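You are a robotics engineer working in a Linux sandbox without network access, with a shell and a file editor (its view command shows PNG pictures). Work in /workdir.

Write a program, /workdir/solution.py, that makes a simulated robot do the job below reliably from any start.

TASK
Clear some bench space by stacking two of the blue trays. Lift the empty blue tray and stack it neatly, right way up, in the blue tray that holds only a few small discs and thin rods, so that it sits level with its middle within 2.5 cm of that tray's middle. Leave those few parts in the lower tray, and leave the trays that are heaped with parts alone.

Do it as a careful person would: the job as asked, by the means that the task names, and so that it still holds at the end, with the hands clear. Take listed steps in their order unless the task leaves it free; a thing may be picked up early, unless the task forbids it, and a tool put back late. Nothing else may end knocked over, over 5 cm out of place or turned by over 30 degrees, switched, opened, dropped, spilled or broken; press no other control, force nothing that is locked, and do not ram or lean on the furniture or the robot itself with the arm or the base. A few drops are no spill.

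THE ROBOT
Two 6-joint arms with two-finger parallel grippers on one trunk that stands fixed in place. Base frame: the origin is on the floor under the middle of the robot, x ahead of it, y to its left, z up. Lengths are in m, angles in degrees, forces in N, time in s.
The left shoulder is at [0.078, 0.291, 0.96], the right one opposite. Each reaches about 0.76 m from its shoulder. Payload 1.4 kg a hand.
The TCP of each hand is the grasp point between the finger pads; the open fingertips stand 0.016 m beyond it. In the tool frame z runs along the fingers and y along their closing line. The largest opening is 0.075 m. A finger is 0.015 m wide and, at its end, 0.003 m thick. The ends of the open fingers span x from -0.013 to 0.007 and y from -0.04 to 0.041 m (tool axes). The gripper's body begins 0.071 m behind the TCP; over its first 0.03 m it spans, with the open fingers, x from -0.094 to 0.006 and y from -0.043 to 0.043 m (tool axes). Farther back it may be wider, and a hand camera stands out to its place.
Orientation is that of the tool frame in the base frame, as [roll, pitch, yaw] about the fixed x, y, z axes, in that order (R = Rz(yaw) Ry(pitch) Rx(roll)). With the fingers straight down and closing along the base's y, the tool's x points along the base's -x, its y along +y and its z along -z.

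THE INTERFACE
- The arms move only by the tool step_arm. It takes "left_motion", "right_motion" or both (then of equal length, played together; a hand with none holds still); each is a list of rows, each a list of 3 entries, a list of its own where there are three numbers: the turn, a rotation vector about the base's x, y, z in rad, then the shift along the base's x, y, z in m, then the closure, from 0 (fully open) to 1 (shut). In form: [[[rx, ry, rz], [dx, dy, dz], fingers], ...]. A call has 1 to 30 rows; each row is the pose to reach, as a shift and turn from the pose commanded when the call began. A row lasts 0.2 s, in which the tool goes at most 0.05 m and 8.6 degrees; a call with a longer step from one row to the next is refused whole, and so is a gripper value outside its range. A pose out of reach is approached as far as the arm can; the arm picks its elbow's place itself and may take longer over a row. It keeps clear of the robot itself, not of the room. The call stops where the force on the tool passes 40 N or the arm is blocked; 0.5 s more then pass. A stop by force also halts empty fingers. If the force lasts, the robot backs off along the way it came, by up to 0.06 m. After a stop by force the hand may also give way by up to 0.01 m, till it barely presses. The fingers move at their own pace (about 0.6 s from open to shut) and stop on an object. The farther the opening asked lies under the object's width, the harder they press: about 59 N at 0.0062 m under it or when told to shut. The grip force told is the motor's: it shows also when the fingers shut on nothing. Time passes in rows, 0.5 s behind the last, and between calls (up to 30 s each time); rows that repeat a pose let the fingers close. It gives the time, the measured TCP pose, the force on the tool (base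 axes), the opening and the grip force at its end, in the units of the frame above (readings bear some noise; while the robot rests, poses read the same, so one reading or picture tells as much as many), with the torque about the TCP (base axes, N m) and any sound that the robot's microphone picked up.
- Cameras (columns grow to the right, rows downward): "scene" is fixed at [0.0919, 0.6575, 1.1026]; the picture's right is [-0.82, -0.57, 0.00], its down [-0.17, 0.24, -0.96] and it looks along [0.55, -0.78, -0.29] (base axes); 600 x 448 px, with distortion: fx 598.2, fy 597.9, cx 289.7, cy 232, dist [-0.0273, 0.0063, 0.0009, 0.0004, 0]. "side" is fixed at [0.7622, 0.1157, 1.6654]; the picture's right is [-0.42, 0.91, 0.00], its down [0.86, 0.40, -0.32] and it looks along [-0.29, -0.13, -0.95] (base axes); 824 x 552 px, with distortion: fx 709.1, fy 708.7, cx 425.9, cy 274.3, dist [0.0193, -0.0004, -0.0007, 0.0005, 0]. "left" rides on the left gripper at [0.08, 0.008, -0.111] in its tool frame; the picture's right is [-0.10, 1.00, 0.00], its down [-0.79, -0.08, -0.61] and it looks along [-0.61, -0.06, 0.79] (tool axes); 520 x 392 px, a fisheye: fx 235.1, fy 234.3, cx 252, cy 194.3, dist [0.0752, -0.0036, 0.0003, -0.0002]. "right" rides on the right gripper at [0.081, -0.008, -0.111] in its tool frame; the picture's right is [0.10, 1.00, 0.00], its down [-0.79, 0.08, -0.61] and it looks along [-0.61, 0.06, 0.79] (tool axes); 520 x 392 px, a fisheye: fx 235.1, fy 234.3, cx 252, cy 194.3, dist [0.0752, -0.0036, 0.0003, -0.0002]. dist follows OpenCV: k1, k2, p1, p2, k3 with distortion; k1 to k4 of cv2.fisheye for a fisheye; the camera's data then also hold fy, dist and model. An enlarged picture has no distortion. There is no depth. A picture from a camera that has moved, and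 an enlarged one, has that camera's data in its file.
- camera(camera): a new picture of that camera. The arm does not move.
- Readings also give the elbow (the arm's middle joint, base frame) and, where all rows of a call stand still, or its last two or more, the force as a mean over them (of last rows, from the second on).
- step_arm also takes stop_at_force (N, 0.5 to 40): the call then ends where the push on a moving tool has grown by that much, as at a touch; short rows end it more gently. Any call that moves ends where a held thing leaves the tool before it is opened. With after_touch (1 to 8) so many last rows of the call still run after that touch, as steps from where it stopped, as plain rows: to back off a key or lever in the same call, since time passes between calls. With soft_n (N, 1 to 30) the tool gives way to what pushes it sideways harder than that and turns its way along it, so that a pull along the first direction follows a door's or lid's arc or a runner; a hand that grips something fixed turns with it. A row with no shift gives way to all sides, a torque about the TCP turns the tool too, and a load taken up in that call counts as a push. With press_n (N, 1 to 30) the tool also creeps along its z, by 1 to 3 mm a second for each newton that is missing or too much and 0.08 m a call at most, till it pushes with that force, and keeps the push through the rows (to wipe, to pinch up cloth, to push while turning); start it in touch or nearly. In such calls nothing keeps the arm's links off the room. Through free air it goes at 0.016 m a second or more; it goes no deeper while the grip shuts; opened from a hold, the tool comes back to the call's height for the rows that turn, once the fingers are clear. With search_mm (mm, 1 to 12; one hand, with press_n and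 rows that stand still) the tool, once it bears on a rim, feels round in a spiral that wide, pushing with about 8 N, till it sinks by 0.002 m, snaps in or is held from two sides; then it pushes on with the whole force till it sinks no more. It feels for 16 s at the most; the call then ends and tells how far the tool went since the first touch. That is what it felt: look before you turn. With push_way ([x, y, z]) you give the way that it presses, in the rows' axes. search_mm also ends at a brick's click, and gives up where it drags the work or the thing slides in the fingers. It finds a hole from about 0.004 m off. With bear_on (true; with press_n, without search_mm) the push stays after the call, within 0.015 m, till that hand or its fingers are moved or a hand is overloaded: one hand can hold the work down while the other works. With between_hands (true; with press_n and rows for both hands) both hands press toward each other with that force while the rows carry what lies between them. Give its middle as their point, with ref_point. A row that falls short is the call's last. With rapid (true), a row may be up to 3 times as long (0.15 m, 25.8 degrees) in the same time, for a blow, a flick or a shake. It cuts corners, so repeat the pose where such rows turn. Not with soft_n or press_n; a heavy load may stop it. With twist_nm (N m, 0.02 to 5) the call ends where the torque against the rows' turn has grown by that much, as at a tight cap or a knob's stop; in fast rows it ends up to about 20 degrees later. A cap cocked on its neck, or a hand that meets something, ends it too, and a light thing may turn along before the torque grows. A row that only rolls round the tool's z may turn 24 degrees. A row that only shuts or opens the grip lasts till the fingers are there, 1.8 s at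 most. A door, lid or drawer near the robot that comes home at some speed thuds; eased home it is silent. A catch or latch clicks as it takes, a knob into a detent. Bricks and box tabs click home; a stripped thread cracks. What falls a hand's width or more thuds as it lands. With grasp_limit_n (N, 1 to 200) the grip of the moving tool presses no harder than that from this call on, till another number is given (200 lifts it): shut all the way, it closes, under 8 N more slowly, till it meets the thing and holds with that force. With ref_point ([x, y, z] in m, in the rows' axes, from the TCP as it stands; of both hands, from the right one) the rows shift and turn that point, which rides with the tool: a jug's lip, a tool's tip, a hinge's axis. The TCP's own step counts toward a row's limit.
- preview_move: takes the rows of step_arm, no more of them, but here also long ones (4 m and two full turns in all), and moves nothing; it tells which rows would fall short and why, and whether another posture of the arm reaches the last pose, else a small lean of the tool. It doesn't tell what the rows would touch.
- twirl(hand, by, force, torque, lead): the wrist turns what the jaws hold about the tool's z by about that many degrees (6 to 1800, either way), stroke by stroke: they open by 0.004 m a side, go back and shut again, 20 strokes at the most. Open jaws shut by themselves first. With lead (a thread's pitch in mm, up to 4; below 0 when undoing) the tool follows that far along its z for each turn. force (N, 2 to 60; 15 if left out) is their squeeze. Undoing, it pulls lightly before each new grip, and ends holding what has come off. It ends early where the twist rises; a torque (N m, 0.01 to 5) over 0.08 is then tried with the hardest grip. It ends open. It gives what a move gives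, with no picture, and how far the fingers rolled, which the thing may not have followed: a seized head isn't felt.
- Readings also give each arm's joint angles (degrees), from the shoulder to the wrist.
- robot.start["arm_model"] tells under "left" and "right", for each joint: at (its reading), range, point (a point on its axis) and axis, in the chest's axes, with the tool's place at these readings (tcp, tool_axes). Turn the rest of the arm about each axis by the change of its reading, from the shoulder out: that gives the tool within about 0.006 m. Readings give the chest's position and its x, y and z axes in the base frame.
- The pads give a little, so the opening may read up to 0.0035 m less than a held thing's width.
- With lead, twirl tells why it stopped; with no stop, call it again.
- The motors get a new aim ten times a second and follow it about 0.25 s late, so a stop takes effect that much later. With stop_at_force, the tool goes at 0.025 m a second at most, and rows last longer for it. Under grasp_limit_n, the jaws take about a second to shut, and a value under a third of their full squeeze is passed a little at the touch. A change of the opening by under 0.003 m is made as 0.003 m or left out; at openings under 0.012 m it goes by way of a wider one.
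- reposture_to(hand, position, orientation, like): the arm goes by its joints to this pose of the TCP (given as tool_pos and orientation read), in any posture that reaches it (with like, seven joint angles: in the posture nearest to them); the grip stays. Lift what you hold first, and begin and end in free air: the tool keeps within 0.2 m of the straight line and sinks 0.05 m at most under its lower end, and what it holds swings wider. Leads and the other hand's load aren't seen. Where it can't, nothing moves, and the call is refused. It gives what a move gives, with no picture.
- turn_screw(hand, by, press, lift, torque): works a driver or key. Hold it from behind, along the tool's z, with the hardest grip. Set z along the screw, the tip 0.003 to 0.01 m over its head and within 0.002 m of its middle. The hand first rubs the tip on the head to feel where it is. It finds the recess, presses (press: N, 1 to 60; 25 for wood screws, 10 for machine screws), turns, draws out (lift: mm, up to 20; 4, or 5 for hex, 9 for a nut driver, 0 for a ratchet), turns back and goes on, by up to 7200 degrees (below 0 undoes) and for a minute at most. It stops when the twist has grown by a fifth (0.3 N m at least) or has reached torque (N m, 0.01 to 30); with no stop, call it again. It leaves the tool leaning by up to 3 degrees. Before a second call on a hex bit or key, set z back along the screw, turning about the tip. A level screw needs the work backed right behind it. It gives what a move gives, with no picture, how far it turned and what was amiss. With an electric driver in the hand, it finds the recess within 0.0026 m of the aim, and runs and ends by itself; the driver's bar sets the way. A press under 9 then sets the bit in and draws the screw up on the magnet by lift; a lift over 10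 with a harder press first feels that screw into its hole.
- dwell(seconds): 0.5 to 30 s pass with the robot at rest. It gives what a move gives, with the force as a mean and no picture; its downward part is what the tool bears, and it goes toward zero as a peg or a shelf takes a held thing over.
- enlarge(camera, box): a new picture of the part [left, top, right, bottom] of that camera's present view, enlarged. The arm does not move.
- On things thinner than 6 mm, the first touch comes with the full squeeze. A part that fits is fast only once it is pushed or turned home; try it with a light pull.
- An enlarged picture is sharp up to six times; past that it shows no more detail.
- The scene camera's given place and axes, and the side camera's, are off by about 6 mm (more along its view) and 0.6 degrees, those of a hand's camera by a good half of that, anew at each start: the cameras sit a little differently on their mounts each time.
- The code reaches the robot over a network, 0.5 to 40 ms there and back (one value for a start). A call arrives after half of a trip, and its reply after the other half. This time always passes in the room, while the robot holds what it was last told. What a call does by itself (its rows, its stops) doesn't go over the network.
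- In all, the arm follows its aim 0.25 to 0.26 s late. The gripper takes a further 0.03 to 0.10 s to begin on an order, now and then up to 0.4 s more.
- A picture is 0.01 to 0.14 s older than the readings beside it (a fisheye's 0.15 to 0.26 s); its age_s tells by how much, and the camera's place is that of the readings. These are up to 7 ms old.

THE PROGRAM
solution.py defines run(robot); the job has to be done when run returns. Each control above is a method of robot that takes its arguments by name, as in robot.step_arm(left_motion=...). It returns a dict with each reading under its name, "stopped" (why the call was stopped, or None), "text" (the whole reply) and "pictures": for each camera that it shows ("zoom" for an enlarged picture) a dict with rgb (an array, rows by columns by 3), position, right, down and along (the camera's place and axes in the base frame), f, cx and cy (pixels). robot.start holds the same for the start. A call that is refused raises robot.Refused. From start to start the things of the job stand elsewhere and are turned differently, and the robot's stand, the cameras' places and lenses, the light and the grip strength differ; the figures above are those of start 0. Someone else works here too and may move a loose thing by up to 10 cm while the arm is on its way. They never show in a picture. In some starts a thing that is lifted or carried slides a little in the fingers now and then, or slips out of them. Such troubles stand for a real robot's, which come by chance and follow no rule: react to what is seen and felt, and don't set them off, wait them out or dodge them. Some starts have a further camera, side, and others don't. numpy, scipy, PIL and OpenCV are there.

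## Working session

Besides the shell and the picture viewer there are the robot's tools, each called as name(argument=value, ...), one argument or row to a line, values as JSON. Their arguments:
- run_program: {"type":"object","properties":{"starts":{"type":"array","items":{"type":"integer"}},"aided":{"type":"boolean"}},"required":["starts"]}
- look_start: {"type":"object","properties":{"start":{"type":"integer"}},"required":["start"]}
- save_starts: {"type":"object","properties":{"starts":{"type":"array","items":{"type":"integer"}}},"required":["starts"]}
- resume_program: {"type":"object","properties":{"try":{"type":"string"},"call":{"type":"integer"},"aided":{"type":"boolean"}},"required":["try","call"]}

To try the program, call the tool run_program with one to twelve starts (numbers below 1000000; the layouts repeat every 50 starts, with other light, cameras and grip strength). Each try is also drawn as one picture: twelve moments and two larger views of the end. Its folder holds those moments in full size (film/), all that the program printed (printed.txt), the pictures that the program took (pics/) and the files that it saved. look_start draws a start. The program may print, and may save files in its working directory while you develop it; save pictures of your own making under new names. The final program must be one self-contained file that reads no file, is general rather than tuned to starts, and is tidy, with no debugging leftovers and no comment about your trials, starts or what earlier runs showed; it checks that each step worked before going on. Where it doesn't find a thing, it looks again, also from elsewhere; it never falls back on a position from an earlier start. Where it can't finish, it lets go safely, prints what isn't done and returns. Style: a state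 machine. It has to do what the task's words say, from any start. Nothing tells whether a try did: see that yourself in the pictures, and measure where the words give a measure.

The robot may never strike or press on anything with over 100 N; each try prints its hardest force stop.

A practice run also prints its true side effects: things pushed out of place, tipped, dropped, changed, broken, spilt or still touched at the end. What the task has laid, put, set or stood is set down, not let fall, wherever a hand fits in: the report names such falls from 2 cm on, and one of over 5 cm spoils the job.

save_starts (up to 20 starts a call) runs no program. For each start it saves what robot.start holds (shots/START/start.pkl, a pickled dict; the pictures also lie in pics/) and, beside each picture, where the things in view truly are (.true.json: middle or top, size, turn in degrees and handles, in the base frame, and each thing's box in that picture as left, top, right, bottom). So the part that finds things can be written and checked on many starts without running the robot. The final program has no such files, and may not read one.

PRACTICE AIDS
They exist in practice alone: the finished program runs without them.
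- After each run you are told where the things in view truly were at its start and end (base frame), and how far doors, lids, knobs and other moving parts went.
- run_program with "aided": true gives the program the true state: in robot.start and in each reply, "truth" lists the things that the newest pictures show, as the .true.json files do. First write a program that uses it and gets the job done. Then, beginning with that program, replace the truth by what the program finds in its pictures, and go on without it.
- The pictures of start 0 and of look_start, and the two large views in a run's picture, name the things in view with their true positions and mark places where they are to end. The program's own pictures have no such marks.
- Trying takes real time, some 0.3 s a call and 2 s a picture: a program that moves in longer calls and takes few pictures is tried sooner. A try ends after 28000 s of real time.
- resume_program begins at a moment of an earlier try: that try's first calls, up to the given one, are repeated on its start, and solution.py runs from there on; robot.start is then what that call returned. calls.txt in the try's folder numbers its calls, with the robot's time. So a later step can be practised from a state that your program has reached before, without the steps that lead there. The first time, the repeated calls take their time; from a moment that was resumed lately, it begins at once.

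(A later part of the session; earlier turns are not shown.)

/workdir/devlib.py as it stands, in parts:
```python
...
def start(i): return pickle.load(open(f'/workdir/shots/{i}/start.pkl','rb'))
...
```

```bash
cd /workdir && cat src/c_arm.py devlib.py t3.py t5.py kin.py ws.py exp_head.py
```

```text
# -------------------------------------------------------------------------------------- arms

ROW_SHIFT = 0.03
ROW_TURN = 6.0
MAX_ROWS = 30


def tool_pose(readings, hand):
    axes = Rotation.from_euler("xyz", readings[hand + "_orientation"], degrees=True).as_matrix()
    return pose(axes, readings[hand + "_tool_pos"])


def straight_line(start, end, row_shift=ROW_SHIFT, row_turn=ROW_TURN):
    """Poses, a row apart, from just after one pose to another."""
    step = gap(start, end)
    length, angle = sizes(step)
    count = int(max(length / row_shift, angle / row_turn)) + 1
    return [nudged(start, step * (k + 1) / count) for k in range(count)]


class Kinematics:
    """An arm's joints, from the model in robot.start. Angles are in radians."""

    def __init__(self, start, hand):
        model = start["arm_model"][hand]
        chest = pose(np.array(start["chest axes"], float).T, start["chest position"])
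        self.hand = hand
        self.moving = [k for k, (low, high) in enumerate(model["range"]) if high > low]
        self.zero = np.radians(model["at"])[self.moving]
        self.low, self.high = np.radians(model["range"])[self.moving].T
        self.points = place(chest, np.array(model["point"])[self.moving])
        self.axes = unit(np.array(model["axis"])[self.moving] @ chest[:3, :3].T)
        self.tool = chest @ pose(Rotation.from_matrix(np.array(model["tool_axes"]).T).as_matrix(), model["tcp"])
        self.length = np.linalg.norm(np.diff(self.points[1:4], axis=0), axis=1).sum()

    def angles(self, readings):
        return np.radians(readings[self.hand + "_joint angles"])[self.moving]

    def forward(self, angles):
        """Tool poses, and each joint's place and axis, for rows of joint angles."""
        frames = np.tile(np.eye(4), (len(angles), 1, 1))
        points, axes = [], []
        for k, (point, axis) in enumerate(zip(self.points, self.axes)):
            points.append(frames[:, :3, :3] @ point + frames[:, :3, 3])
            axes.append(frames[:, :3, :3] @ axis)
            joint = np.tile(np.eye(4), (len(angles), 1, 1))
            joint[:, :3, :3] = rot(np.outer(angles[:, k] - self.zero[k], axis))
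            joint[:, :3, 3] = point - joint[:, :3, :3] @ point
            frames = frames @ joint
        return frames @ self.tool, np.stack(points, axis=1), np.stack(axes, axis=1)

    def solve(self, tools):
        """Joint angles for tool poses, and the room left: degrees to a joint's end or mm to full stretch."""
        angles = np.tile(np.radians([0.0, 30.0, 80.0, 45.0, 90.0, 0.0]), (len(tools), 1))
        low, high = np.r_[self.low[:2], 0.35, self.low[3:5], -4], np.r_[self.high[:5], 4]
        for _ in range(25):
            frames, points, axes = self.forward(angles)
            turn = rotvec(tools[:, :3, :3] @ frames[:, :3, :3].transpose(0, 2, 1))
            miss = np.c_[tools[:, :3, 3] - frames[:, :3, 3], 0.2 * turn]
            slope = np.dstack([np.cross(axes, frames[:, None, :3, 3] - points), 0.2 * axes])
            step = np.linalg.solve(slope @ slope.transpose(0, 2, 1) + 2e-4 * np.eye(6), slope @ miss[..., None])[..., 0]
            angles = np.clip(angles + step / np.maximum(1, 2 * np.abs(step).max(axis=1))[:, None], low, high)
        slack = 1000 * (self.length - np.linalg.norm(points[:, 3] - points[:, 1], axis=1))
        room = np.minimum(np.degrees(np.minimum(angles - self.low, self.high - angles)).min(axis=1), slack)
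        return angles, room - 1000 * np.linalg.norm(miss, axis=1)

    def blockers(self, readings):
        """The solids of this arm, each with its pose."""
        tool = tool_pose(readings, self.hand)
        parts = [(solid, tool @ frame) for solid, frame in hand_solids(readings[self.hand + "_gripper_width"])]
        joints = self.forward(self.angles(readings)[None])[1][0]
        for a, b in zip(joints[:4], joints[1:5]):
            turn = Rotation.align_vectors([b - a], [UP])[0].as_matrix()
            count = int(np.linalg.norm(b - a) / 0.06) + 2
            parts += [(LINK, pose(turn, centre)) for centre in np.linspace(a, b, count)]
        return [(self.hand, solid, frame) for solid, frame in parts]


class Arm:
    """One arm. Its methods take true poses; error is how far the hand truly lies from its reading."""

    def __init__(self, rig, hand):
        self.rig = rig
        self.hand = hand
        self.joints = Kinematics(rig.readings, hand)
        self.error = np.zeros(6)
        self.opening = self.width

    @property
    def width(self):
        return self.rig.readings[self.hand + "_gripper_width"]

    @property
    def reading(self):
        return tool_pose(self.rig.readings, self.hand)

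    @property
    def pose(self):
        return nudged(self.reading, self.error)

    def _rows(self, poses, openings):
        """Rows count from the last command, so the arm keeps its present sag under them."""
        steps = [gap(self.pose, frame) for frame in poses]
        closures = np.clip(1 - np.array(openings) / FULL_OPENING, 0, 1)
        return [[step[3:].tolist(), step[:3].tolist(), float(c)] for step, c in zip(steps, closures)]

    def follow(self, poses, openings=None):
        """Go through poses a row apart. Tells whether the arm got through without a stop."""
        openings = [self.opening] * len(poses) if openings is None else openings
        while poses:
            lead = straight_line(self.pose, poses[0], 1.5 * ROW_SHIFT, 1.3 * ROW_TURN)[:-1]
            poses, openings = lead + list(poses), [self.opening] * len(lead) + list(openings)
            rows = self._rows(poses[:MAX_ROWS], openings[:MAX_ROWS])
            self.rig.readings = self.rig.robot.step_arm(**{self.hand + "_motion": rows})
            self.opening = openings[len(rows) - 1]
            if self.rig.readings["stopped"]:
                return False
            poses, openings = poses[MAX_ROWS:], openings[MAX_ROWS:]
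        return True

    def move(self, target, row_shift=ROW_SHIFT, tries=1, tolerance=0.002):
        """Go straight to a pose, then make up for sag and friction till it is reached."""
        for _ in range(tries):
            if not self.follow(straight_line(self.pose, target, row_shift)):
                return False
            length, angle = sizes(gap(self.pose, target))
            if length < tolerance and angle < 250 * tolerance:
                break
        return True

    def travel(self, target, opening):
        """Go to a pose through free air, with all joints moving evenly."""
        start = self.joints.angles(self.rig.readings)
        end = self.joints.solve(nudged(target, -self.error)[None])[0][0]
        fine = self.joints.forward(np.linspace(start, end, 41))[0]
        length, angle = np.max([sizes(gap(a, b)) for a, b in zip(fine, fine[1:])], axis=0)
        count = int(40 * max(length / ROW_SHIFT, angle / ROW_TURN)) + 1
        poses = [nudged(frame, self.error) for frame in self.joints.forward(np.linspace(start, end, count + 1)[1:])[0]]
        return self.follow(poses, [opening] * count)

    def set_opening(self, opening):
        return self.follow([self.pose] * 4, [opening] * 4)

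    def can_follow(self, poses):
        """Ask the robot whether the arm gets through these poses clear of the robot itself."""
        rows = self._rows(poses, [self.opening] * len(poses))
        reply = self.rig.robot.preview_move(**{self.hand + "_motion": rows})
        return "fall short" not in reply["text"]

    def lookout(self, spot, height):
        """A pose near the shoulder from which the hand's camera sees a spot clear of the fingers."""
        shoulder = self.joints.points[0]
        origin = np.array([shoulder[0] + 0.2, shoulder[1] * 1.1, height])
        ahead = unit(unit(spot - origin) + 0.1 * UP)
        across = unit(np.cross(UP, ahead))
        return pose(np.column_stack([np.cross(across, ahead), across, ahead]), origin)


class Rig:
    """The robot with its latest readings, its arms and what is known of its cameras' mounts."""

    def __init__(self, robot):
        self.robot = robot
        self.readings = robot.start
        self.arms = {hand: Arm(self, hand) for hand in HANDS}
        self.cameras = list(robot.start["pictures"])
        self.mounts = {}

    def take_views(self):
        self.readings = self.robot.dwell(seconds=0.5)
        blockers = [part for arm in self.arms.values() for part in arm.joints.blockers(self.readings)]
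        views = []
        for name in self.cameras:
            picture = self.robot.camera(camera=name)["pictures"][name]
            reading = self.arms[name].reading if name in HANDS else pose(origin=picture["position"])
            views.append(View(name, picture, reading, self.expected_mount(name, reading), blockers))
        return views

    def expected_mount(self, name, reading):
        if name in self.mounts:
            old_reading, mount = self.mounts[name]
            length, angle = sizes(gap(old_reading, reading))
            if length < 0.0005 and angle < 0.2:
                return Guess(mount.expected, mount.firmness)
        if name in HANDS:
            return Guess(reading, HAND_CAMERA, self.arms[name].pose)
        return Guess(reading, FIXED_CAMERA)

    def learn_mounts(self, views):
        for view in views:
            self.mounts[view.name] = view.mount_reading, view.mount.learnt()
            if view.name in HANDS:
                self.arms[view.name].error = gap(view.mount_reading, view.mount.pose)
import pickle, json, glob, numpy as np, cv2, sys, time, types, os
np.set_printoptions(precision=3,suppress=True,linewidth=200)
def build():
    src=''.join(open(f).read() for f in sorted(glob.glob('/workdir/src/*.py')))
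    open('/workdir/core.py','w').write(src)
build()
import core
from core import *
def truth(i):
    T={}
    for f in glob.glob(f'/workdir/shots/{i}/pics/*.true.json'):
        for t in json.load(open(f))['things']: T[t['name']]=t
    return [level_pose(*T[n]['centre'][:2],np.radians(T[n]['yaw'])) for n in ('spare tray','kit tray')]
def start(i): return pickle.load(open(f'/workdir/shots/{i}/start.pkl','rb'))
def draw(view,trays,scale=1.0):
    im=cv2.resize(view.picture['rgb'][...,::-1].copy(),None,fx=scale,fy=scale,interpolation=cv2.INTER_CUBIC)
    for k,t in enumerate(trays):
        others=[o for j,o in enumerate(trays) if j!=k]
        px,ok=view.project(place(t,RIM_POINTS))
        for p in px[ok]: cv2.circle(im,tuple(np.int32((p+.5)*scale)),0,(255,255,255),-1)
        e=RimEdges(view,t,others,0.003); loc=e._visible(t,others)[0]
        if not len(loc): continue
        for p in view.project(place(t,loc))[0]: cv2.circle(im,tuple(np.int32((p+.5)*scale)),1,(0,0,255),-1)
        good=np.abs(e.misses)<2.5
        if good.any():
            for p in view.project(place(t,e.local[good]))[0]: cv2.circle(im,tuple(np.int32((p+.5)*scale)),1,[(0,255,255),(0,255,0),(255,0,255)][k%3],-1)
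    return im
def fmt(g): return np.r_[g[:3]*1000,np.degrees(g[3:])].round(1)
def mkview(s,n,pic=None,kins=None):
    kins=kins or {h:Kinematics(s,h) for h in HANDS}
    bl=sum([kins[h].blockers(s) for h in HANDS],[])
    pic=pic or s['pictures'][n]
    m=tool_pose(s,n) if n in HANDS else pose(origin=pic['position'])
    return View(n,pic,m,Guess(m,HAND_CAMERA if n in HANDS else FIXED_CAMERA),bl)
from devlib import *
from mont import mont
for i in range(30):
    s=start(i); S,K=truth(i)
    vs=[mkview(s,n) for n in ['scene','left','right','side']]
    gs=[Guess(T,ON_BENCH) for T in (S,K)]
    for v in vs: fit([v],[Guess(T,CALIBRATED) for T in (S,K)],WIDE)
    fit(vs[:3],gs,NARROW)
    c=support(vs,[g.pose for g in gs])
    # free spare fit, per view, with known mounts
    rel=[]
    for v in vs[:1]+vs[3:]:
        a,b=Guess(S,LOOSE),Guess(K,CALIBRATED); m=v.mount.pose; fit([v],[a,b],NARROW); rel.append(fmt(gap(S,a.pose))); v.mount.pose=m
    print(i,[fmt(gap(T,g.pose))[[0,1,5]] for T,g in zip((S,K),gs)][0],(c[...,0]/np.maximum(c[...,1],1)).round(2).ravel(),*rel,[None if x is None else round(float(x),4) for x in [floor_cover(vs[:3],g.pose) for g in gs]])
from devlib import *
import kin
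s=start(0)
rng=np.random.default_rng(0)
from ws import grasp, margin
for h in HANDS:
    k=Kinematics(s,h); T=[]
    for i in range(3000):
        p,R=grasp(rng.integers(4),0,32,rng.uniform(-15,30),rng.choice([1,-1]))
        T.append(level_pose(rng.uniform(.35,.7),rng.uniform(-.2,.3),rng.uniform(0,6.28),rng.uniform(.78,.88))@pose(R,p))
    T=np.array(T); t=time.time(); q,room=k.solve(T); print(time.time()-t)
    m=margin(h,T[:,:3,3],T[:,:3,:3]); ok=m>8
    print(ok.sum(), np.percentile(np.abs(room-m)[ok],[50,99,100]), (room[m<0]>3).sum())
import numpy as np
from scipy.spatial.transform import Rotation as Rot
def rv(v): return Rot.from_rotvec(v).as_matrix()
class Chain:
    def __init__(s, model, chest_p, chest_axes):
        A=np.array(chest_axes,float).T; p=np.array(chest_p,float)
        keep=[i for i,r in enumerate(model['range']) if r[1]>r[0]]
        s.keep=keep
        s.at=np.radians(np.array(model['at'])[keep])
        s.lo,s.hi=np.radians(np.array(model['range'])[keep]).T
        s.pt=np.array(model['point'])[keep]@A.T+p
        ax=np.array(model['axis'])[keep]@A.T; s.ax=ax/np.linalg.norm(ax,axis=1)[:,None]
        s.tcp=A@np.array(model['tcp'])+p
        s.R0=Rot.from_matrix(A@np.array(model['tool_axes']).T).as_matrix()
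    def fk(s,q):
        q=np.atleast_2d(q); n=len(q)
        R=np.tile(np.eye(3),(n,1,1)); t=np.zeros((n,3)); P=[];Ax=[]
        for j in range(6):
            P.append(R@s.pt[j]+t); Ax.append(R@s.ax[j])
            Rj=rv((q[:,j]-s.at[j])[:,None]*s.ax[j])
            t=t+np.einsum('nij,nj->ni',R,s.pt[j]-Rj@s.pt[j]); R=R@Rj
        return R@s.tcp+t, R@s.R0, np.stack(P,1), np.stack(Ax,1)

def ik(side, p, R):
    """analytic, batch. returns q (deg) [J1,J2,J4,J5,J6,J7] in left-hand sign convention and slack (m)"""
    base=np.array([0.06,0.3 if side=='left' else -0.3,0.96])
    x,y,z=R[:,:,0],R[:,:,1],R[:,:,2]
    W=p-0.1663*z-0.044*x-base
    az=np.arctan2(W[:,1],W[:,0])
    er=np.stack([np.cos(az),np.sin(az),0*az],1); en=np.stack([-np.sin(az),np.cos(az),0*az],1)
    zr=(z*er).sum(1); zn=(z*en).sum(1); zz=z[:,2]
    q6=np.arcsin(np.clip(zn,-1,1)); ph=np.arctan2(-zz,zr)  # pitch down of link 5
    up=np.sin(ph)[:,None]*er+np.cos(ph)[:,None]*np.array([0,0,1.])
    yy=np.cross(up,z)
    q7=np.arctan2((-x*yy).sum(1),(-x*up).sum(1))
    r=np.hypot(W[:,0],W[:,1])-0.02-0.074*np.cos(ph); h=W[:,2]+0.074*np.sin(ph)
    D=np.hypot(r,h); L1,L2=0.264,0.2522
    c=np.clip((D*D-L1*L1-L2*L2)/(2*L1*L2),-1,1); e=np.arccos(c)
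    q2=np.arctan2(r,h)-np.arctan2(L2*np.sin(e),L1+L2*np.cos(e))
    q4=e+np.arctan2(0.06,0.245)
    q5=ph-(q2+q4-np.pi/2)
    return np.degrees(np.stack([az,q2,q4,q5,q6,q7],1)), L1+L2-D
import pickle, json, glob, numpy as np, itertools
from kin import *
def truth(i):
    T={}
    for f in glob.glob(f'shots/{i}/pics/*.true.json'):
        for t in json.load(open(f))['things']: T[t['name']]=t
    return T['spare tray'],T['kit tray']
def grasp(side,s,al,be,flip):
    n=np.array([[1,0,0],[0,1,0],[-1,0,0],[0,-1,0]][side],float); t=np.cross([0,0,1],n)
    half=[0.1075,0.1425][side%2]
    al,be=np.radians([al,be])
    d=-n*np.sin(al)-np.array([0,0,1])*np.cos(al); c=n*np.cos(al)-np.array([0,0,1])*np.sin(al)
    y=c*flip; x=np.cross(y,d)
    R=np.stack([x,y,d],1)@rv([0,-be,0])
    return n*(half-0.005)+t*s, R
def margin(h,p,R):
    q,sl=ik(h,p,R)
    m=np.minimum.reduce([sl*1000,88-abs(q[:,3]),88-abs(q[:,4]),118-abs(q[:,5]),118-q[:,1]])
    return m
if __name__=='__main__':
  for als in [[16],[16,25],[35],[16,25,35,45]]:
    G=[(sd,s,al,be,f) for sd in range(4) for s in [-.03,0,.03] for al in als for be in [-15,0,15,30] for f in (1,-1)]
    gp,gR=map(np.array,zip(*[grasp(*g) for g in G]))
    print('ALPHA',als); out=[]
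    for i in range(30):
        a,b=truth(i); best=(-999,)
        for h in ['left','right']:
            Ra=rv([0,0,np.radians(a['yaw'])]); pa=np.array(a['centre'][:2]+[0.786])
            m1=np.minimum(margin(h,gp@Ra.T+pa,Ra@gR),margin(h,gp@Ra.T+pa+[0,0,0.06],Ra@gR))
            for k in (0,180):
                Rb=rv([0,0,np.radians(b['yaw']+k)]); pb=np.array(b['centre'][:2]+[0.80])
                m2=np.minimum(margin(h,gp@Rb.T+pb,Rb@gR),margin(h,gp@Rb.T+pb+[0,0,0.05],Rb@gR))
                m=np.minimum(m1,m2); j=m.argmax()
                if m[j]>best[0]: best=(round(m[j]),h[0],G[j],round((b['yaw']+k-a['yaw']+180)%360-180))
        print(i,best)
import numpy as np, pickle
np.set_printoptions(precision=4,suppress=True,linewidth=200)
import numpy as np
from scipy.spatial.transform import Rotation as Rot
def rv(v): return Rot.from_rotvec(v).as_matrix()
class Chain:
    def __init__(s, model, chest_p, chest_axes):
        A=np.array(chest_axes,float).T; p=np.array(chest_p,float)
        keep=[i for i,r in enumerate(model['range']) if r[1]>r[0]]
        s.keep=keep
        s.at=np.radians(np.array(model['at'])[keep])
        s.lo,s.hi=np.radians(np.array(model['range'])[keep]).T
        s.pt=np.array(model['point'])[keep]@A.T+p
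        ax=np.array(model['axis'])[keep]@A.T; s.ax=ax/np.linalg.norm(ax,axis=1)[:,None]
        s.tcp=A@np.array(model['tcp'])+p
        s.R0=Rot.from_matrix(A@np.array(model['tool_axes']).T).as_matrix()
    def fk(s,q):
        q=np.atleast_2d(q); n=len(q)
        R=np.tile(np.eye(3),(n,1,1)); t=np.zeros((n,3)); P=[];Ax=[]
        for j in range(6):
            P.append(R@s.pt[j]+t); Ax.append(R@s.ax[j])
            Rj=rv((q[:,j]-s.at[j])[:,None]*s.ax[j])
            t=t+np.einsum('nij,nj->ni',R,s.pt[j]-Rj@s.pt[j]); R=R@Rj
        return R@s.tcp+t, R@s.R0, np.stack(P,1), np.stack(Ax,1)

def ik(side, p, R):
    """analytic, batch. returns q (deg) [J1,J2,J4,J5,J6,J7] in left-hand sign convention and slack (m)"""
    base=np.array([0.06,0.3 if side=='left' else -0.3,0.96])
    x,y,z=R[:,:,0],R[:,:,1],R[:,:,2]
    W=p-0.1663*z-0.044*x-base
    az=np.arctan2(W[:,1],W[:,0])
    er=np.stack([np.cos(az),np.sin(az),0*az],1); en=np.stack([-np.sin(az),np.cos(az),0*az],1)
    zr=(z*er).sum(1); zn=(z*en).sum(1); zz=z[:,2]
    q6=np.arcsin(np.clip(zn,-1,1)); ph=np.arctan2(-zz,zr)  # pitch down of link 5
    up=np.sin(ph)[:,None]*er+np.cos(ph)[:,None]*np.array([0,0,1.])
    yy=np.cross(up,z)
    q7=np.arctan2((-x*yy).sum(1),(-x*up).sum(1))
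    r=np.hypot(W[:,0],W[:,1])-0.02-0.074*np.cos(ph); h=W[:,2]+0.074*np.sin(ph)
    D=np.hypot(r,h); L1,L2=0.264,0.2522
    c=np.clip((D*D-L1*L1-L2*L2)/(2*L1*L2),-1,1); e=np.arccos(c)
    q2=np.arctan2(r,h)-np.arctan2(L2*np.sin(e),L1+L2*np.cos(e))
    q4=e+np.arctan2(0.06,0.245)
    q5=ph-(q2+q4-np.pi/2)
    return np.degrees(np.stack([az,q2,q4,q5,q6,q7],1)), L1+L2-D
def grasp(side,s,al,be,flip,depth):
    n=np.array([[1,0,0],[0,1,0],[-1,0,0],[0,-1,0]][side],float); t=np.cross([0,0,1],n)
    half=[0.1075,0.1425][side%2]
    al,be=np.radians([al,be])
    d=-n*np.sin(al)-np.array([0,0,1])*np.cos(al); c=n*np.cos(al)-np.array([0,0,1])*np.sin(al)
    y=c*flip; x=np.cross(y,d)
    R=np.stack([x,y,d],1)@rv([0,-be,0])
    tip=n*(half-0.009)+t*s+0.0045*c+depth*d
    return tip-0.016*R[:,2], R
class Arm:
    def __init__(s,robot,h):
        s.robot=robot; s.h=h; s.take(robot.start); s.f=0
        s.chain=Chain(robot.start['arm_model'][h],robot.start['chest position'],robot.start['chest axes'])
    def take(s,r):
        s.r=r; h=s.h
        s.p=np.array(r[h+'_tool_pos']); s.R=Rot.from_euler('xyz',r[h+'_orientation'],degrees=True).as_matrix()
    def rows(s,poses,f=None,**kw):
        f=s.f if f is None else f; s.f=f
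        rows=[[list(map(float,Rot.from_matrix(R@s.R.T).as_rotvec())),list(map(float,p-s.p)),float(f)] for p,R in poses]
        r=s.robot.step_arm(**{s.h+'_motion':rows},**kw); s.take(r)
        print('  move',s.h,'err',(s.p-poses[-1][0])*1000,np.degrees(Rot.from_matrix(s.R@poses[-1][1].T).as_rotvec()).round(1),'F',r[s.h+'_ft_force'],r[s.h+'_torque'],'w',r[s.h+'_gripper_width'],r[s.h+'_gripper_force'],r['stopped'],r['time_s'])
        return r
    def to(s,p,R,f=None,step=0.03,**kw):
        w=Rot.from_matrix(R@s.R.T).as_rotvec()
        n=int(min(29,max(1,np.ceil(np.linalg.norm(p-s.p)/step),np.ceil(np.linalg.norm(w)/0.1))))
        poses=[(s.p+(p-s.p)*k/n,rv(w*k/n)@s.R) for k in range(1,n+1)]
        return s.rows(poses+poses[-1:],f,**kw)
    def grip(s,f,**kw): return s.rows([(s.p,s.R)]*4,f,**kw)
def tr(r,name='spare tray'):
    return [x for x in r['truth'] if x['name']==name][0]
```

View /workdir/start0/pics/000_side.png

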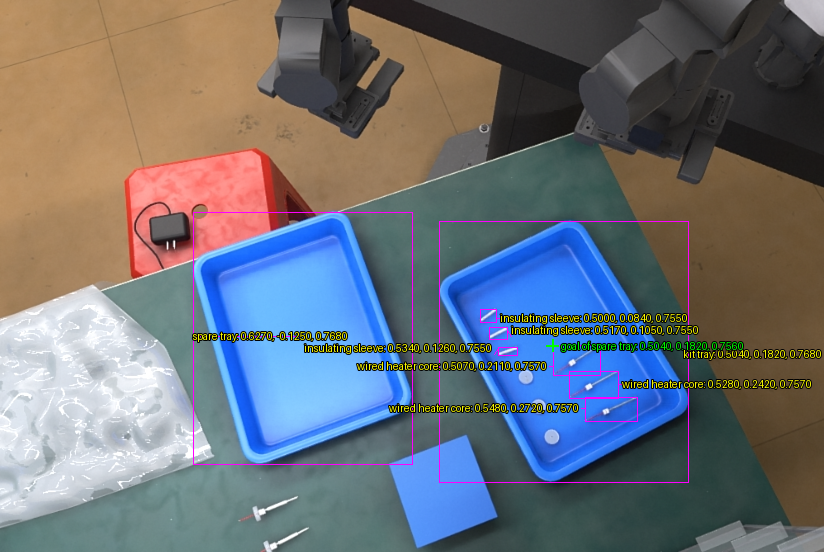

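```bash
cd /workdir && cat solution.py | tail -30; ls runs/*; cat runs/004_start2/printed.txt | head -80; cat mont.py
```

```text
        w=Rot.from_matrix(R@s.R.T).as_rotvec()
        n=int(min(29,max(1,np.ceil(np.linalg.norm(p-s.p)/step),np.ceil(np.linalg.norm(w)/0.1))))
        poses=[(s.p+(p-s.p)*k/n,rv(w*k/n)@s.R) for k in range(1,n+1)]
        return s.rows(poses+poses[-1:],f,**kw)
    def grip(s,f,**kw): return s.rows([(s.p,s.R)]*4,f,**kw)
def tr(r,name='spare tray'):
    return [x for x in r['truth'] if x['name']==name][0]
def run(robot):
    L=Arm(robot,'left'); Rr=Arm(robot,'right')
    t=tr(robot.start)
    for al,depth in [(16,.016),(25,.016),(35,.016),(35,.022),(25,.022),(45,.016)]:
        print('TRIAL',al,depth,t)
        Ra=rv([0,0,np.radians(t['yaw'])]); pa=np.array(t['centre'][:2]+[0.786])
        gp,gR=grasp(0,0,al,15,1,depth); p,R=pa+Ra@gp,Ra@gR
        L.to(p-0.05*R[:,2]+[0,0,0.01],R,0.5); L.to(p-0.05*R[:,2]+[0,0,0.01],R)
        robot.camera(camera='left')
        L.to(p,R,step=0.015); L.to(p,R)
        robot.camera(camera='left')
        L.grip(1)
        r=robot.camera(camera='left'); print('closed',tr(r))
        p0,R0=L.p,L.R
        L.to(p0+[0,0,0.06],R0,step=0.01)
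        r=robot.camera(camera='left'); print('lifted',tr(r))
        r=robot.camera(camera='scene')
        r=robot.dwell(seconds=5); L.take(r)
        r=robot.camera(camera='side'); print('later',tr(r))
        L.to(p0,R0,step=0.01)
        L.grip(0.7)
        L.to(p-0.05*R[:,2]+[0,0,0.01],R,step=0.015)
        r=robot.camera(camera='side'); t=tr(r)
runs/003_start0:
calls.txt
film
film.png
pics
printed.txt
solution.py

runs/004_start17:
calls.txt
film
film.png
pics
printed.txt
solution.py

runs/004_start2:
calls.txt
film
film.png
pics
printed.txt
solution.py
TRIAL 16 0.016 {'name': 'spare tray', 'centre': [0.58, -0.102, 0.768], 'size': [0.215, 0.285, 0.036], 'yaw': 135.0, 'tilt': 0, 'foot_top_z': [0.75, 0.786]}
  move left err [0.3945 0.6632 2.8391] [-0.3  0.  -0.2] F [-8.7, 9.1, -0.5] [-0.05, -0.03, -0.1] w 0.038 0.1 None 3.0
  move left err [ 0.5945 -0.4368  2.2391] [-0.1 -0.3  0.2] F [-7.1, 6.4, -0.7] [-0.05, 0.0, -0.04] w 0.038 0.0 None 4.1
  move left err [-3.5693 -0.3743 -1.1356] [0.4 0.1 0.4] F [-6.0, 3.5, 0.8] [0.04, 0.02, 0.03] w 0.038 0.1 None 5.8
  move left err [ 3.0307 -2.4743  1.0644] [-0.2 -0.4 -0.3] F [1.9, -2.8, 0.9] [0.05, 0.01, 0.03] w 0.038 0.1 None 6.7
  move left err [ 8.2 -2.6  3.3] [-1.9 -1.2  1.5] F [-2.0, 1.7, 0.3] [-0.32, -0.22, 0.16] w 0.0096 57.8 None 8.2
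closed {'name': 'spare tray', 'centre': [0.587, -0.107, 0.77], 'size': [0.215, 0.285, 0.036], 'yaw': 132.0, 'tilt': 1, 'foot_top_z': [0.75, 0.79]}
  move left err [-10.8   8.4 -22.8] [ 2.6  3.  -1. ] F [1.4, 0.3, -2.1] [-0.05, -0.02, 0.04] w 0.0088 57.4 None 10.3
lifted {'name': 'spare tray', 'centre': [0.571, -0.096, 0.787], 'size': [0.215, 0.285, 0.036], 'yaw': 131.0, 'tilt': 12, 'foot_top_z': [0.746, 0.828]}
later {'name': 'spare tray', 'centre': [0.571, -0.095, 0.787], 'size': [0.215, 0.285, 0.036], 'yaw': 131.0, 'tilt': 13, 'foot_top_z': [0.746, 0.829]}
  move left err [ 2.4 -2.5 21.2] [-0.6 -1.1 -0.7] F [-1.8, 1.1, 2.6] [-0.08, -0.06, -0.04] w 0.0088 58.1 None 17.6
  move left err [-0.5  0.6 -1.7] [-0.   0.1  0.1] F [-0.7, 0.8, 1.2] [-0.04, 0.01, -0.01] w 0.023 0.2 None 19.1
  move left err [  1.5945   0.2632 -12.0609] [0.3 0.  0.1] F [9.0, -8.0, -0.1] [0.03, 0.05, 0.0] w 0.0229 0.1 None 20.6
TRIAL 25 0.016 {'name': 'spare tray', 'centre': [0.585, -0.108, 0.768], 'size': [0.215, 0.285, 0.036], 'yaw': 131.0, 'tilt': 0, 'foot_top_z': [0.75, 0.786]}
  move left err [-3.2709 -2.8405  0.2246] [0.3 0.3 0.2] F [3.4, -4.1, 0.1] [0.02, 0.02, 0.04] w 0.038 0.0 None 21.7
  move left err [0.0291 1.0595 0.2246] [ 0.3  0.2 -0.1] F [3.7, -3.3, -0.7] [0.03, 0.02, 0.08] w 0.038 0.0 None 22.6
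  move left err [-0.2284 -0.5262  9.7959] [-0.4 -0.7  0. ] F [-4.5, 3.2, 1.4] [0.04, 0.05, 0.04] w 0.038 0.1 None 24.2
  move left err [ 1.4716 -1.3262  0.9959] [-0.5 -0.6 -0.3] F [-6.3, 2.5, 1.0] [0.02, -0.04, 0.0] w 0.038 0.0 None 25.1
  move left err [ 2.1 -1.   0.9] [-0.3 -0.4  0.3] F [-4.9, 2.9, 1.8] [-0.06, -0.25, 0.09] w 0.009 58.1 None 26.6
closed {'name': 'spare tray', 'centre': [0.58, -0.113, 0.769], 'size': [0.215, 0.285, 0.036], 'yaw': 126.0, 'tilt': 0, 'foot_top_z': [0.75, 0.787]}
  move left err [-12.    9.  -27.5] [ 2.6  3.7 -0.2] F [-0.1, -0.5, -3.5] [0.03, 0.04, 0.02] w 0.0088 58.2 None 28.5
lifted {'name': 'spare tray', 'centre': [0.566, -0.103, 0.788], 'size': [0.215, 0.285, 0.036], 'yaw': 126.0, 'tilt': 7, 'foot_top_z': [0.756, 0.821]}
later {'name': 'spare tray', 'centre': [0.566, -0.103, 0.789], 'size': [0.215, 0.285, 0.036], 'yaw': 126.0, 'tilt': 7, 'foot_top_z': [0.755, 0.822]}
  move left err [ 4.2 -2.  19.4] [-0.8 -1.4 -0.2] F [-4.3, 2.6, 0.8] [0.08, 0.13, -0.02] w 0.0088 57.9 None 35.6
  move left err [ 1.7 -1.4  0.6] [-0.4 -0.6 -0.1] F [0.8, 0.0, 0.1] [0.06, 0.05, 0.05] w 0.0229 0.6 None 37.1
  move left err [ 7.2291 -0.7405 -5.0754] [-0.7 -0.6  0.1] F [4.0, -2.4, -0.7] [0.03, -0.05, -0.06] w 0.0229 0.0 None 38.6
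TRIAL 35 0.016 {'name': 'spare tray', 'centre': [0.585, -0.117, 0.768], 'size': [0.215, 0.285, 0.036], 'yaw': 126.0, 'tilt': 0, 'foot_top_z': [0.75, 0.786]}
  move left err [-5.118  -2.5879 -0.5343] [0.1 0.5 0.3] F [0.3, -1.0, -0.2] [-0.01, -0.04, 0.02] w 0.038 0.0 None 39.7
  move left err [-2.118   1.8121 -0.4343] [ 0.3  0.4 -0. ] F [-2.3, 0.8, -1.5] [-0.02, -0.01, 0.05] w 0.038 0.1 None 40.6
  move left err [ 1.83   -0.9833 11.0277] [-0.5 -0.7  0.1] F [-4.6, 1.8, 1.6] [0.03, 0.03, 0.06] w 0.038 0.0 None 42.1
  move left err [ 1.53   -0.8833  1.7277] [-0.3 -0.6  0.1] F [-7.6, 4.1, 2.3] [0.01, -0.06, 0.08] w 0.038 0.1 None 43.0
  move left err [ 2.6 -1.9  2.7] [-0.8 -0.4  0.3] F [-2.8, 2.0, 0.5] [-0.03, 0.07, 0.11] w 0.0087 58.0 None 44.6
closed {'name': 'spare tray', 'centre': [0.581, -0.123, 0.771], 'size': [0.215, 0.285, 0.036], 'yaw': 121.0, 'tilt': 1, 'foot_top_z': [0.75, 0.792]}
  move left err [-12.4   9.5 -31.2] [ 2.9  3.5 -0.8] F [-0.1, -0.1, -4.1] [0.06, 0.07, 0.04] w 0.0086 57.6 None 46.5
lifted {'name': 'spare tray', 'centre': [0.565, -0.113, 0.792], 'size': [0.215, 0.285, 0.036], 'yaw': 120.0, 'tilt': 3, 'foot_top_z': [0.767, 0.817]}
later {'name': 'spare tray', 'centre': [0.566, -0.113, 0.792], 'size': [0.215, 0.285, 0.036], 'yaw': 120.0, 'tilt': 4, 'foot_top_z': [0.767, 0.817]}
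  move left err [ 3.  -1.3 16.3] [ 0.1 -1.2 -0.3] F [-0.4, 1.5, 1.2] [0.13, 0.1, -0.03] w 0.0086 57.8 None 53.5
  move left err [ 2.4 -1.1  2. ] [-0.4 -0.7  0.1] F [0.9, -0.4, 0.6] [0.1, 0.09, -0.07] w 0.0227 0.5 None 55.0
  move left err [ 7.182  -3.5879 -1.0343] [-1.2 -1.1  0.4] F [3.9, -2.6, -2.1] [0.01, -0.03, -0.03] w 0.0226 0.1 None 56.6
TRIAL 35 0.022 {'name': 'spare tray', 'centre': [0.581, -0.128, 0.768], 'size': [0.215, 0.285, 0.036], 'yaw': 118.0, 'tilt': 0, 'foot_top_z': [0.75, 0.786]}
  move left err [-1.4013 -3.5498 12.4806] [-1.  -0.9  0.2] F [-4.6, 1.0, 0.1] [-0.03, -0.02, 0.04] w 0.0376 0.1 None 57.7
  move left err [-2.7013  0.5502 -3.6194] [ 0.4  0.6 -0.3] F [-3.2, 1.5, 0.5] [-0.02, -0.01, 0.07] w 0.0376 0.1 None 58.6
  move left err [2.4674 0.6338 4.9426] [-0.1 -0.1 -0.2] F [-3.9, 1.8, 2.4] [0.01, 0.03, -0.04] w 0.0376 0.1 None 60.1
  move left err [ 1.7674 -0.1662  4.0426] [-0.2 -0.2 -0.2] F [0.8, -0.2, 5.0] [0.19, 0.1, 0.04] w 0.0376 0.1 None 61.0
  move left err [ 1.3 -1.6  1. ] [-0.4 -0.1  0.7] F [0.5, 1.1, 2.0] [0.09, 0.32, -0.01] w 0.0087 58.0 None 62.6
closed {'name': 'spare tray', 'centre': [0.578, -0.132, 0.771], 'size': [0.215, 0.285, 0.036], 'yaw': 115.0, 'tilt': 1, 'foot_top_z': [0.75, 0.792]}
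  move left err [-14.   10.9 -38.6] [ 3.   3.9 -0.1] F [-0.2, 0.6, -4.3] [0.05, 0.04, 0.01] w 0.0086 58.2 None 64.5
lifted {'name': 'spare tray', 'centre': [0.562, -0.12, 0.784], 'size': [0.215, 0.285, 0.036], 'yaw': 115.0, 'tilt': 3, 'foot_top_z': [0.757, 0.81]}
later {'name': 'spare tray', 'centre': [0.563, -0.12, 0.786], 'size': [0.215, 0.285, 0.036], 'yaw': 114.0, 'tilt': 3, 'foot_top_z': [0.76, 0.812]}
  move left err [ 6.7 -1.8 20.7] [-0.6 -2.   0. ] F [-0.8, -0.3, 1.2] [0.13, 0.07, -0.01] w 0.0088 58.5 None 71.3
  move left err [-0.2 -0.4  0.1] [-0.1  0.1  0.1] F [-0.9, 1.3, 0.4] [0.1, 0.09, -0.02] w 0.023 0.1 None 72.8
  move left err [ 2.9987 -3.3498 -5.2194] [-0.8 -0.3 -0. ] F [-0.2, -0.6, -1.3] [-0.01, 0.0, 0.11] w 0.0229 0.0 None 74.4
TRIAL 25 0.022 {'name': 'spare tray', 'centre': [0.584, -0.136, 0.768], 'size': [0.215, 0.285, 0.036], 'yaw': 116.0, 'tilt': 0, 'foot_top_z': [0.75, 0.786]}
  move left err [ 1.1556 -0.0676 11.3624] [-1.1 -0.5  0.2] F [-1.4, 2.0, 1.0] [-0.01, 0.0, -0.05] w 0.038 0.0 None 75.5
  move left err [0.0556 0.0324 1.7624] [-0.1 -0.1 -0.1] F [-0.6, 0.9, 0.6] [-0.03, 0.05, 0.01] w 0.038 0.0 None 76.4
  move left err [-0.9232 -0.5953  2.0337] [-0.  -0.  -0.2] F [-5.2, 4.3, 1.9] [-0.04, 0.07, 0.02] w 0.038 0.0 None 78.1
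  move left err [ 0.1768 -0.8953  1.2337] [ 0.2 -0.2 -0.1] F [-7.3, 4.4, 2.4] [-0.01, 0.02, -0.01] w 0.038 0.2 None 79.0
  move left err [ 3.6 -2.8  2.1] [-1.1 -0.5  0.6] F [-6.2, 3.8, 1.6] [-0.23, -0.02, 0.03] w 0.0088 58.6 None 80.6
closed {'name': 'spare tray', 'centre': [0.581, -0.14, 0.769], 'size': [0.215, 0.285, 0.036], 'yaw': 113.0, 'tilt': 1, 'foot_top_z': [0.749, 0.79]}
  move left err [-10.2   8.4 -31.5] [ 2.8  3.1 -0.3] F [1.4, -1.1, -2.6] [0.01, -0.03, 0.03] w 0.0086 58.0 None 82.5
lifted {'name': 'spare tray', 'centre': [0.569, -0.129, 0.782], 'size': [0.215, 0.285, 0.036], 'yaw': 112.0, 'tilt': 8, 'foot_top_z': [0.747, 0.817]}
later {'name': 'spare tray', 'centre': [0.569, -0.129, 0.783], 'size': [0.215, 0.285, 0.036], 'yaw': 112.0, 'tilt': 9, 'foot_top_z': [0.747, 0.818]}
  move left err [ 3.2 -2.4 19.3] [-0.7 -1.4 -0.6] F [0.2, -0.3, 0.6] [-0.02, 0.13, -0.04] w 0.0085 57.9 None 89.5
  move left err [ 0.2 -0.1  0. ] [-0.1  0.1  0.3] F [0.8, -0.4, 1.0] [0.04, 0.07, -0.05] w 0.0225 0.2 None 91.0
  move left err [ 3.4556 -2.2676 -5.6376] [-0.5 -0.6  0.2] F [10.0, -6.0, -2.0] [-0.01, -0.03, 0.0] w 0.0225 0.0 None 92.6
TRIAL 45 0.016 {'name': 'spare tray', 'centre': [0.581, -0.14, 0.768], 'size': [0.215, 0.285, 0.036], 'yaw': 112.0, 'tilt': 0, 'foot_top_z': [0.75, 0.786]}
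  move left err [-2.9224 -1.5853 -1.3831] [ 0.8  0.4 -0.3] F [3.1, -3.3, -1.5] [0.06, 0.0, 0.02] w 0.0374 0.1 None 94.1
  move left err [-0.5224  0.0147  0.2169] [ 0.1 -0.4  0.1] F [2.9, -2.1, -1.8] [0.03, 0.02, 0.04] w 0.0374 0.1 None 95.0
  move left err [ 2.5859  4.4308 10.1675] [-0.8 -0.7 -0. ] F [-3.8, 3.6, 0.8] [0.05, 0.03, -0.05] w 0.0374 0.1 None 96.5
  move left err [ 0.3859 -1.8692  2.3675] [-0.4 -0.3 -0.2] F [-5.5, 3.6, 2.3] [-0.01, -0.03, -0.03] w 0.0374 0.1 None 97.4
  move left err [ 1.3 -1.6  1.2] [ 0.1 -0.5  0.3] F [-2.1, 1.3, 1.2] [0.09, -0.02, -0.04] w 0.0088 57.7 None 99.0
closed {'name': 'spare tray', 'centre': [0.571, -0.146, 0.796], 'size': [0.215, 0.285, 0.036], 'yaw': 105.0, 'tilt': 17, 'foot_top_z': [0.745, 0.848]}
  move left err [-12.1   8.  -32.2] [2.6 3.7 0.1] F [-0.6, 1.3, -3.6] [0.03, -0.01, -0.08] w 0.0087 57.8 None 101.1
lifted {'name': 'spare tray', 'centre': [0.558, -0.138, 0.811], 'size': [0.215, 0.285, 0.036], 'yaw': 106.0, 'tilt': 11, 'foot_top_z': [0.762, 0.86]}
later {'name': 'spare tray', 'centre': [0.558, -0.139, 0.812], 'size': [0.215, 0.285, 0.036], 'yaw': 106.0, 'tilt': 11, 'foot_top_z': [0.763, 0.86]}
  move left err [ 5.2 -1.7 17.4] [-0.4 -0.8  0.3] F [-0.5, 0.7, 0.9] [0.19, 0.05, -0.03] w 0.0087 58.4 None 108.1
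  move left err [ 1.3 -1.3  2.5] [-0.5 -0.6 -0.4] F [-2.2, 0.2, 0.8] [0.13, 0.04, 0.03] w 0.0227 0.6 None 109.4
  move left err [ 2.7776 -6.0853 -0.7831] [-1.2 -0.7  0.2] F [4.4, -2.8, -1.7] [0.02, 0.0, 0.02] w 0.0227 0.1 None 110.9
import sys,cv2,numpy as np
def mont(files,out,cols=3,w=600,h=450):
    ims=[]
    for f in files:
        im=cv2.imread(f) if isinstance(f,str) else f
        s=min(w/im.shape[1],h/im.shape[0]); im=cv2.resize(im,None,fx=s,fy=s,interpolation=cv2.INTER_AREA if s<1 else cv2.INTER_CUBIC)
        c=np.zeros((h,w,3),np.uint8); c[:im.shape[0],:im.shape[1]]=im[:h,:w]
        if isinstance(f,str): cv2.putText(c,f.split('/')[-1][:-4],(5,20),0,0.6,(0,0,255),2)
        ims.append(c)
    while len(ims)%cols: ims.append(ims[0]*0)
    cv2.imwrite(out,np.vstack([np.hstack(ims[i:i+cols]) for i in range(0,len(ims),cols)]))
if __name__=='__main__': mont(sys.argv[1:],'pics/m.png')
```

```bash
cd /workdir && python t3.py; python -c "
import pickle,json
s=pickle.load(open('shots/0/start.pkl','rb'))
print(s.keys()); print(json.dumps(s['arm_model']['left']))
"; nproc
```

```text
0 [-1.8 -1.2  0.5] [1.   1.   1.   1.   1.   1.   0.75 0.54] [ 0.7 -0.1  1.6 -0.2 -0.7  0.4] [-1.7  0.2  2.7  1.1 -0.4 -0.4] [0.0006, 0.0682]
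1 [-2.  -0.6  0.2] [1.   1.   1.   1.   1.   1.   0.88 0.19] [-0.6  3.4  1.  -0.3  0.7  0.2] [-1.4  2.   0.9  0.8 -1.6  0.1] [0.0, 0.0597]
2 [-1.  -2.   0.2] [1.   0.99 1.   1.   1.   1.   0.53 0.02] [-5.3 11.  -2.7 -0.   0.5  0.1] [0.3 2.  0.1 0.6 1.8 0.2] [0.0, 0.081]
3 [-5.4 -3.2  0.6] [0.86 1.   1.   1.   1.   1.   0.54 0.17] [ 1.3 -2.6  3.9  0.2 -0.4  0.2] [ 2.   2.8 -0.1 -0.4 -0.2  0.5] [0.0, 0.0766]
4 [-1.9 -4.9  0.1] [1.   1.   1.   1.   1.   1.   0.39 0.41] [-3.1  1.5  0.5  0.1 -0.  -0.1] [-1.2 -0.7 -1.  -0.3 -0.1 -0.3] [0.0, 0.0576]
5 [-7.2  1.8  0.2] [1.   1.   1.   1.   1.   1.   0.03 0.03] [-1.1  2.4  1.1 -0.   0.1  0. ] [-0.6  2.7 -0.1  0.2  0.9  0.1] [0.0, 0.0693]
6 [-1.8 -4.7 -0.3] [0.99 0.98 1.   1.   1.   1.   0.43 0.08] [-1.7  0.   0.3  0.4 -0.3 -0.4] [ 1.1  1.2  1.4 -0.1 -0.1  0.5] [0.0, 0.0654]
7 [-1.7  6.8 -0.1] [1.   0.99 1.   1.   1.   1.   0.31 0.06] [ 0.  -0.9  0.4 -0.2 -0.5 -0. ] [-1.6 -0.   6.1 -0.7  0.6 -0.2] [0.0001, 0.0592]
8 [-0.9 -2.4  0.1] [1.   1.   1.   1.   1.   1.   0.85 0.17] [ 0.7  1.4  1.1  0.6 -0.3 -0. ] [-1.2  1.4 -0.   0.3  0.2  0.1] [0.0002, 0.0606]
9 [-3.  -5.8 -0.2] [1.   0.99 1.   1.   1.   1.   0.35 0.09] [ 4.2 -1.4 -0.9 -0.3 -0.1  0. ] [0.3 1.3 1.  0.2 0.1 0.2] [0.0, 0.0337]
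10 [-4.1  0.8 -0.3] [0.99 1.   1.   1.   1.   1.   0.38 0.64] [-5.3  1.6 -2.4  0.   0.4 -0.2] [-3.2 -1.8  2.9  0.8  0.3 -0.1] [0.0002, 0.0428]
11 [-0.8 -2.2 -0. ] [1.   0.67 1.   1.   1.   1.   0.85 0.27] [ 1.8  1.5  1.1  0.4 -0.2  0.2] [-1.2  1.6  4.9  0.4  0.4  0. ] [0.0, 0.084]
12 [-4.1 -4.1 -0. ] [0.97 1.   0.99 1.   1.   1.   0.7  0.42] [-7.7  3.  -3.9  0.7  0.2 -0.7] [-1.7  0.7 -1.   0.8  0.1 -0.3] [0.0, 0.0813]
13 [ 1.2 -4.9  0.2] [1.   0.99 1.   1.   1.   1.   0.12 0.02] [ 3.6 -2.1  3.3 -0.5  0.6  0.5] [-0.7  0.1  2.  -0.2  0.1  0. ] [0.0, 0.0649]
14 [-0.8 -6.4  0.1] [1.   1.   1.   1.   1.   1.   0.03 0.04] [ 0.2 -1.4  3.3 -0.1 -0.   0. ] [-1.4 -0.2  2.2 -0.2 -0.1 -0. ] [0.0, 0.0691]
15 [ 0.7 -0.8  0.2] [0.96 0.9  1.   1.   1.   1.   1.   0.02] [-6.4  6.3 -2.2 -0.1  0.2 -0.3] [ 2.3  2.7  0.3 -0.3  1.7  0.4] [0.0023, 0.0644]
16 [ 2.4  0.2 -0.1] [1.   1.   1.   1.   1.   1.   0.93 0.32] [ 2.8  6.6 -0.7  0.3  0.1  0. ] [-1.2  0.4  0.6  0.   0.4 -0.1] [0.0, 0.0681]
17 [ 0.8 -5.1 -0.2] [1.   1.   0.97 1.   1.   1.   0.04 0.08] [-1.5  2.5 -0.1  0.1  0.2 -0.2] [-0.2  2.5 -4.9  0.9  2.   0.2] [0.0, 0.0617]
18 [-0.5 -5.3  0. ] [1.   1.   1.   1.   1.   1.   0.04 0.24] [-1.1  4.5 -1.6  0.2  0.6  0.2] [ 0.3  0.4  2.1  1.2 -0.4 -0.1] [0.0, 0.0463]
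19 [-3.2  2.5 -0.1] [1.   1.   1.   1.   0.97 0.99 0.42 0.91] [ 1.  10.8 -4.6  0.3 -0.5 -0.1] [ 1.6  1.7 -0.8 -0.4  0.8  0.2] [0.0, 0.0358]
20 [-5.7 -5.7 -0.5] [1.   1.   1.   0.98 1.   1.   0.52 0.18] [ 3.  -1.1  0.3 -0.5 -0.5 -0. ] [ 0.   2.  -1.3  0.3  0.3 -0. ] [0.001, 0.0818]
21 [-1.5 -5.   0.4] [1.   1.   1.   1.   1.   1.   0.15 0.04] [-1.3  2.7 -0.7  0.2 -0.   0.4] [ 1.1  2.3 -0.4 -0.3 -0.6  0.5] [0.0, 0.06]
22 [ -1.9 -11.8  -0.2] [1.   1.   0.97 0.99 1.   1.   0.02 0.19] [ 0.6 -5.   4.   0.   0.2 -0.2] [-1.4 -0.2  2.5 -0.7  0.5 -0.3] [0.0, 0.0411]
23 [-2.3 -5.9  0.3] [1.   1.   1.   1.   1.   1.   0.04 0.04] [ 0.5 -3.3  3.   0.3  0.   0.1] [-0.1  3.2 -0.8  0.2  0.1  0.4] [0.0, 0.0791]
24 [ 6.4 -6.  -0.1] [1.   0.97 1.   0.99 1.   1.   0.38 0.01] [ 7.1 -3.3  5.3 -0.2  0.3  0.1] [ 3.8  0.2 -2.4 -0.4 -0.2  0.4] [0.0, 0.1004]
25 [-3.   6.1  0.4] [1.   1.   1.   1.   1.   1.   0.22 0.44] [ 0.5  1.9  2.1 -0.2 -0.1  0. ] [-0.5 -0.2  0.1  0.1 -0.5  0. ] [0.0001, 0.0453]
26 [-6.7 -0.9 -0.6] [1.   1.   1.   1.   1.   1.   0.21 1.  ] [-0.8  0.6  2.6  0.4 -0.5 -0.5] [ 0.4  1.6 -4.7  0.2 -0.3  0.1] [0.0, 0.0643]
27 [ 1.8 -1.7  0.1] [1.   0.6  1.   1.   1.   1.   0.41 0.07] [ 4.7  3.8  0.9  0.3 -0.1  0.2] [ 1.4  2.2 -1.1  0.4  1.4  0.5] [0.0, 0.0391]
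28 [ 1.  -7.9 -0.3] [1.   1.   1.   1.   1.   1.   0.02 0.01] [  2.3 -10.7   7.6  -0.1  -0.1  -0.1] [-2.4 -1.7  0.9 -0.3  0.5 -0.7] [0.0, 0.0579]
29 [-9.5  2.7  0.2] [0.99 1.   1.   1.   1.   0.99 0.02 0.03] [ 3.8 -1.6 -1.1 -0.2 -0.2  0.3] [ 0.9  1.6 -1.2  1.2  0.2  0.2] [0.0, 0.0787]
dict_keys(['stopped', 'text', 'time_s', 'left_tool_pos', 'left_orientation', 'left_ft_force', 'left_torque', 'left_gripper_width', 'left_gripper_force', 'left_joint angles', 'left_elbow', 'right_tool_pos', 'right_orientation', 'right_ft_force', 'right_torque', 'right_gripper_width', 'right_gripper_force', 'right_joint angles', 'right_elbow', 'chest position', 'chest axes', 'pictures', 'arm_model'])
{"at": [26.64, 8.11, 0.0, 92.51, 79.17, 90.39, 26.64], "range": [[-148.0, 173.0], [-88.0, 118.0], [0.0, 0.0], [2.0, 175.0], [-88.0, 88.0], [2.0, 178.0], [-118.0, 118.0]], "point": [[0.06, 0.3, -0.0409], [0.0779, 0.291, 0.0], [0.0779, 0.291, 0.0], [0.1112, 0.2743, 0.2614], [0.3363, 0.1614, 0.2752], [0.3718, 0.1436, 0.2014], [0.3368, 0.1614, 0.1659]], "axis": [[0.0, 0.0, -1.0], [0.4484, 0.8938, 0.0], [0.0, 0.0, 0.0], [0.4484, 0.8938, 0.0], [0.4484, 0.8938, 0.0], [0.8938, -0.4484, 0.0038], [-0.0065, -0.0044, 1.0]], "slides": [false, false, false, false, false, false, false], "tcp": [0.2936, 0.162, 0.0346], "tool_axes": [[-1.0, 0.0001, -0.0065], [0.0, 1.0, 0.0044], [0.0065, 0.0044, -1.0]]}
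2
```

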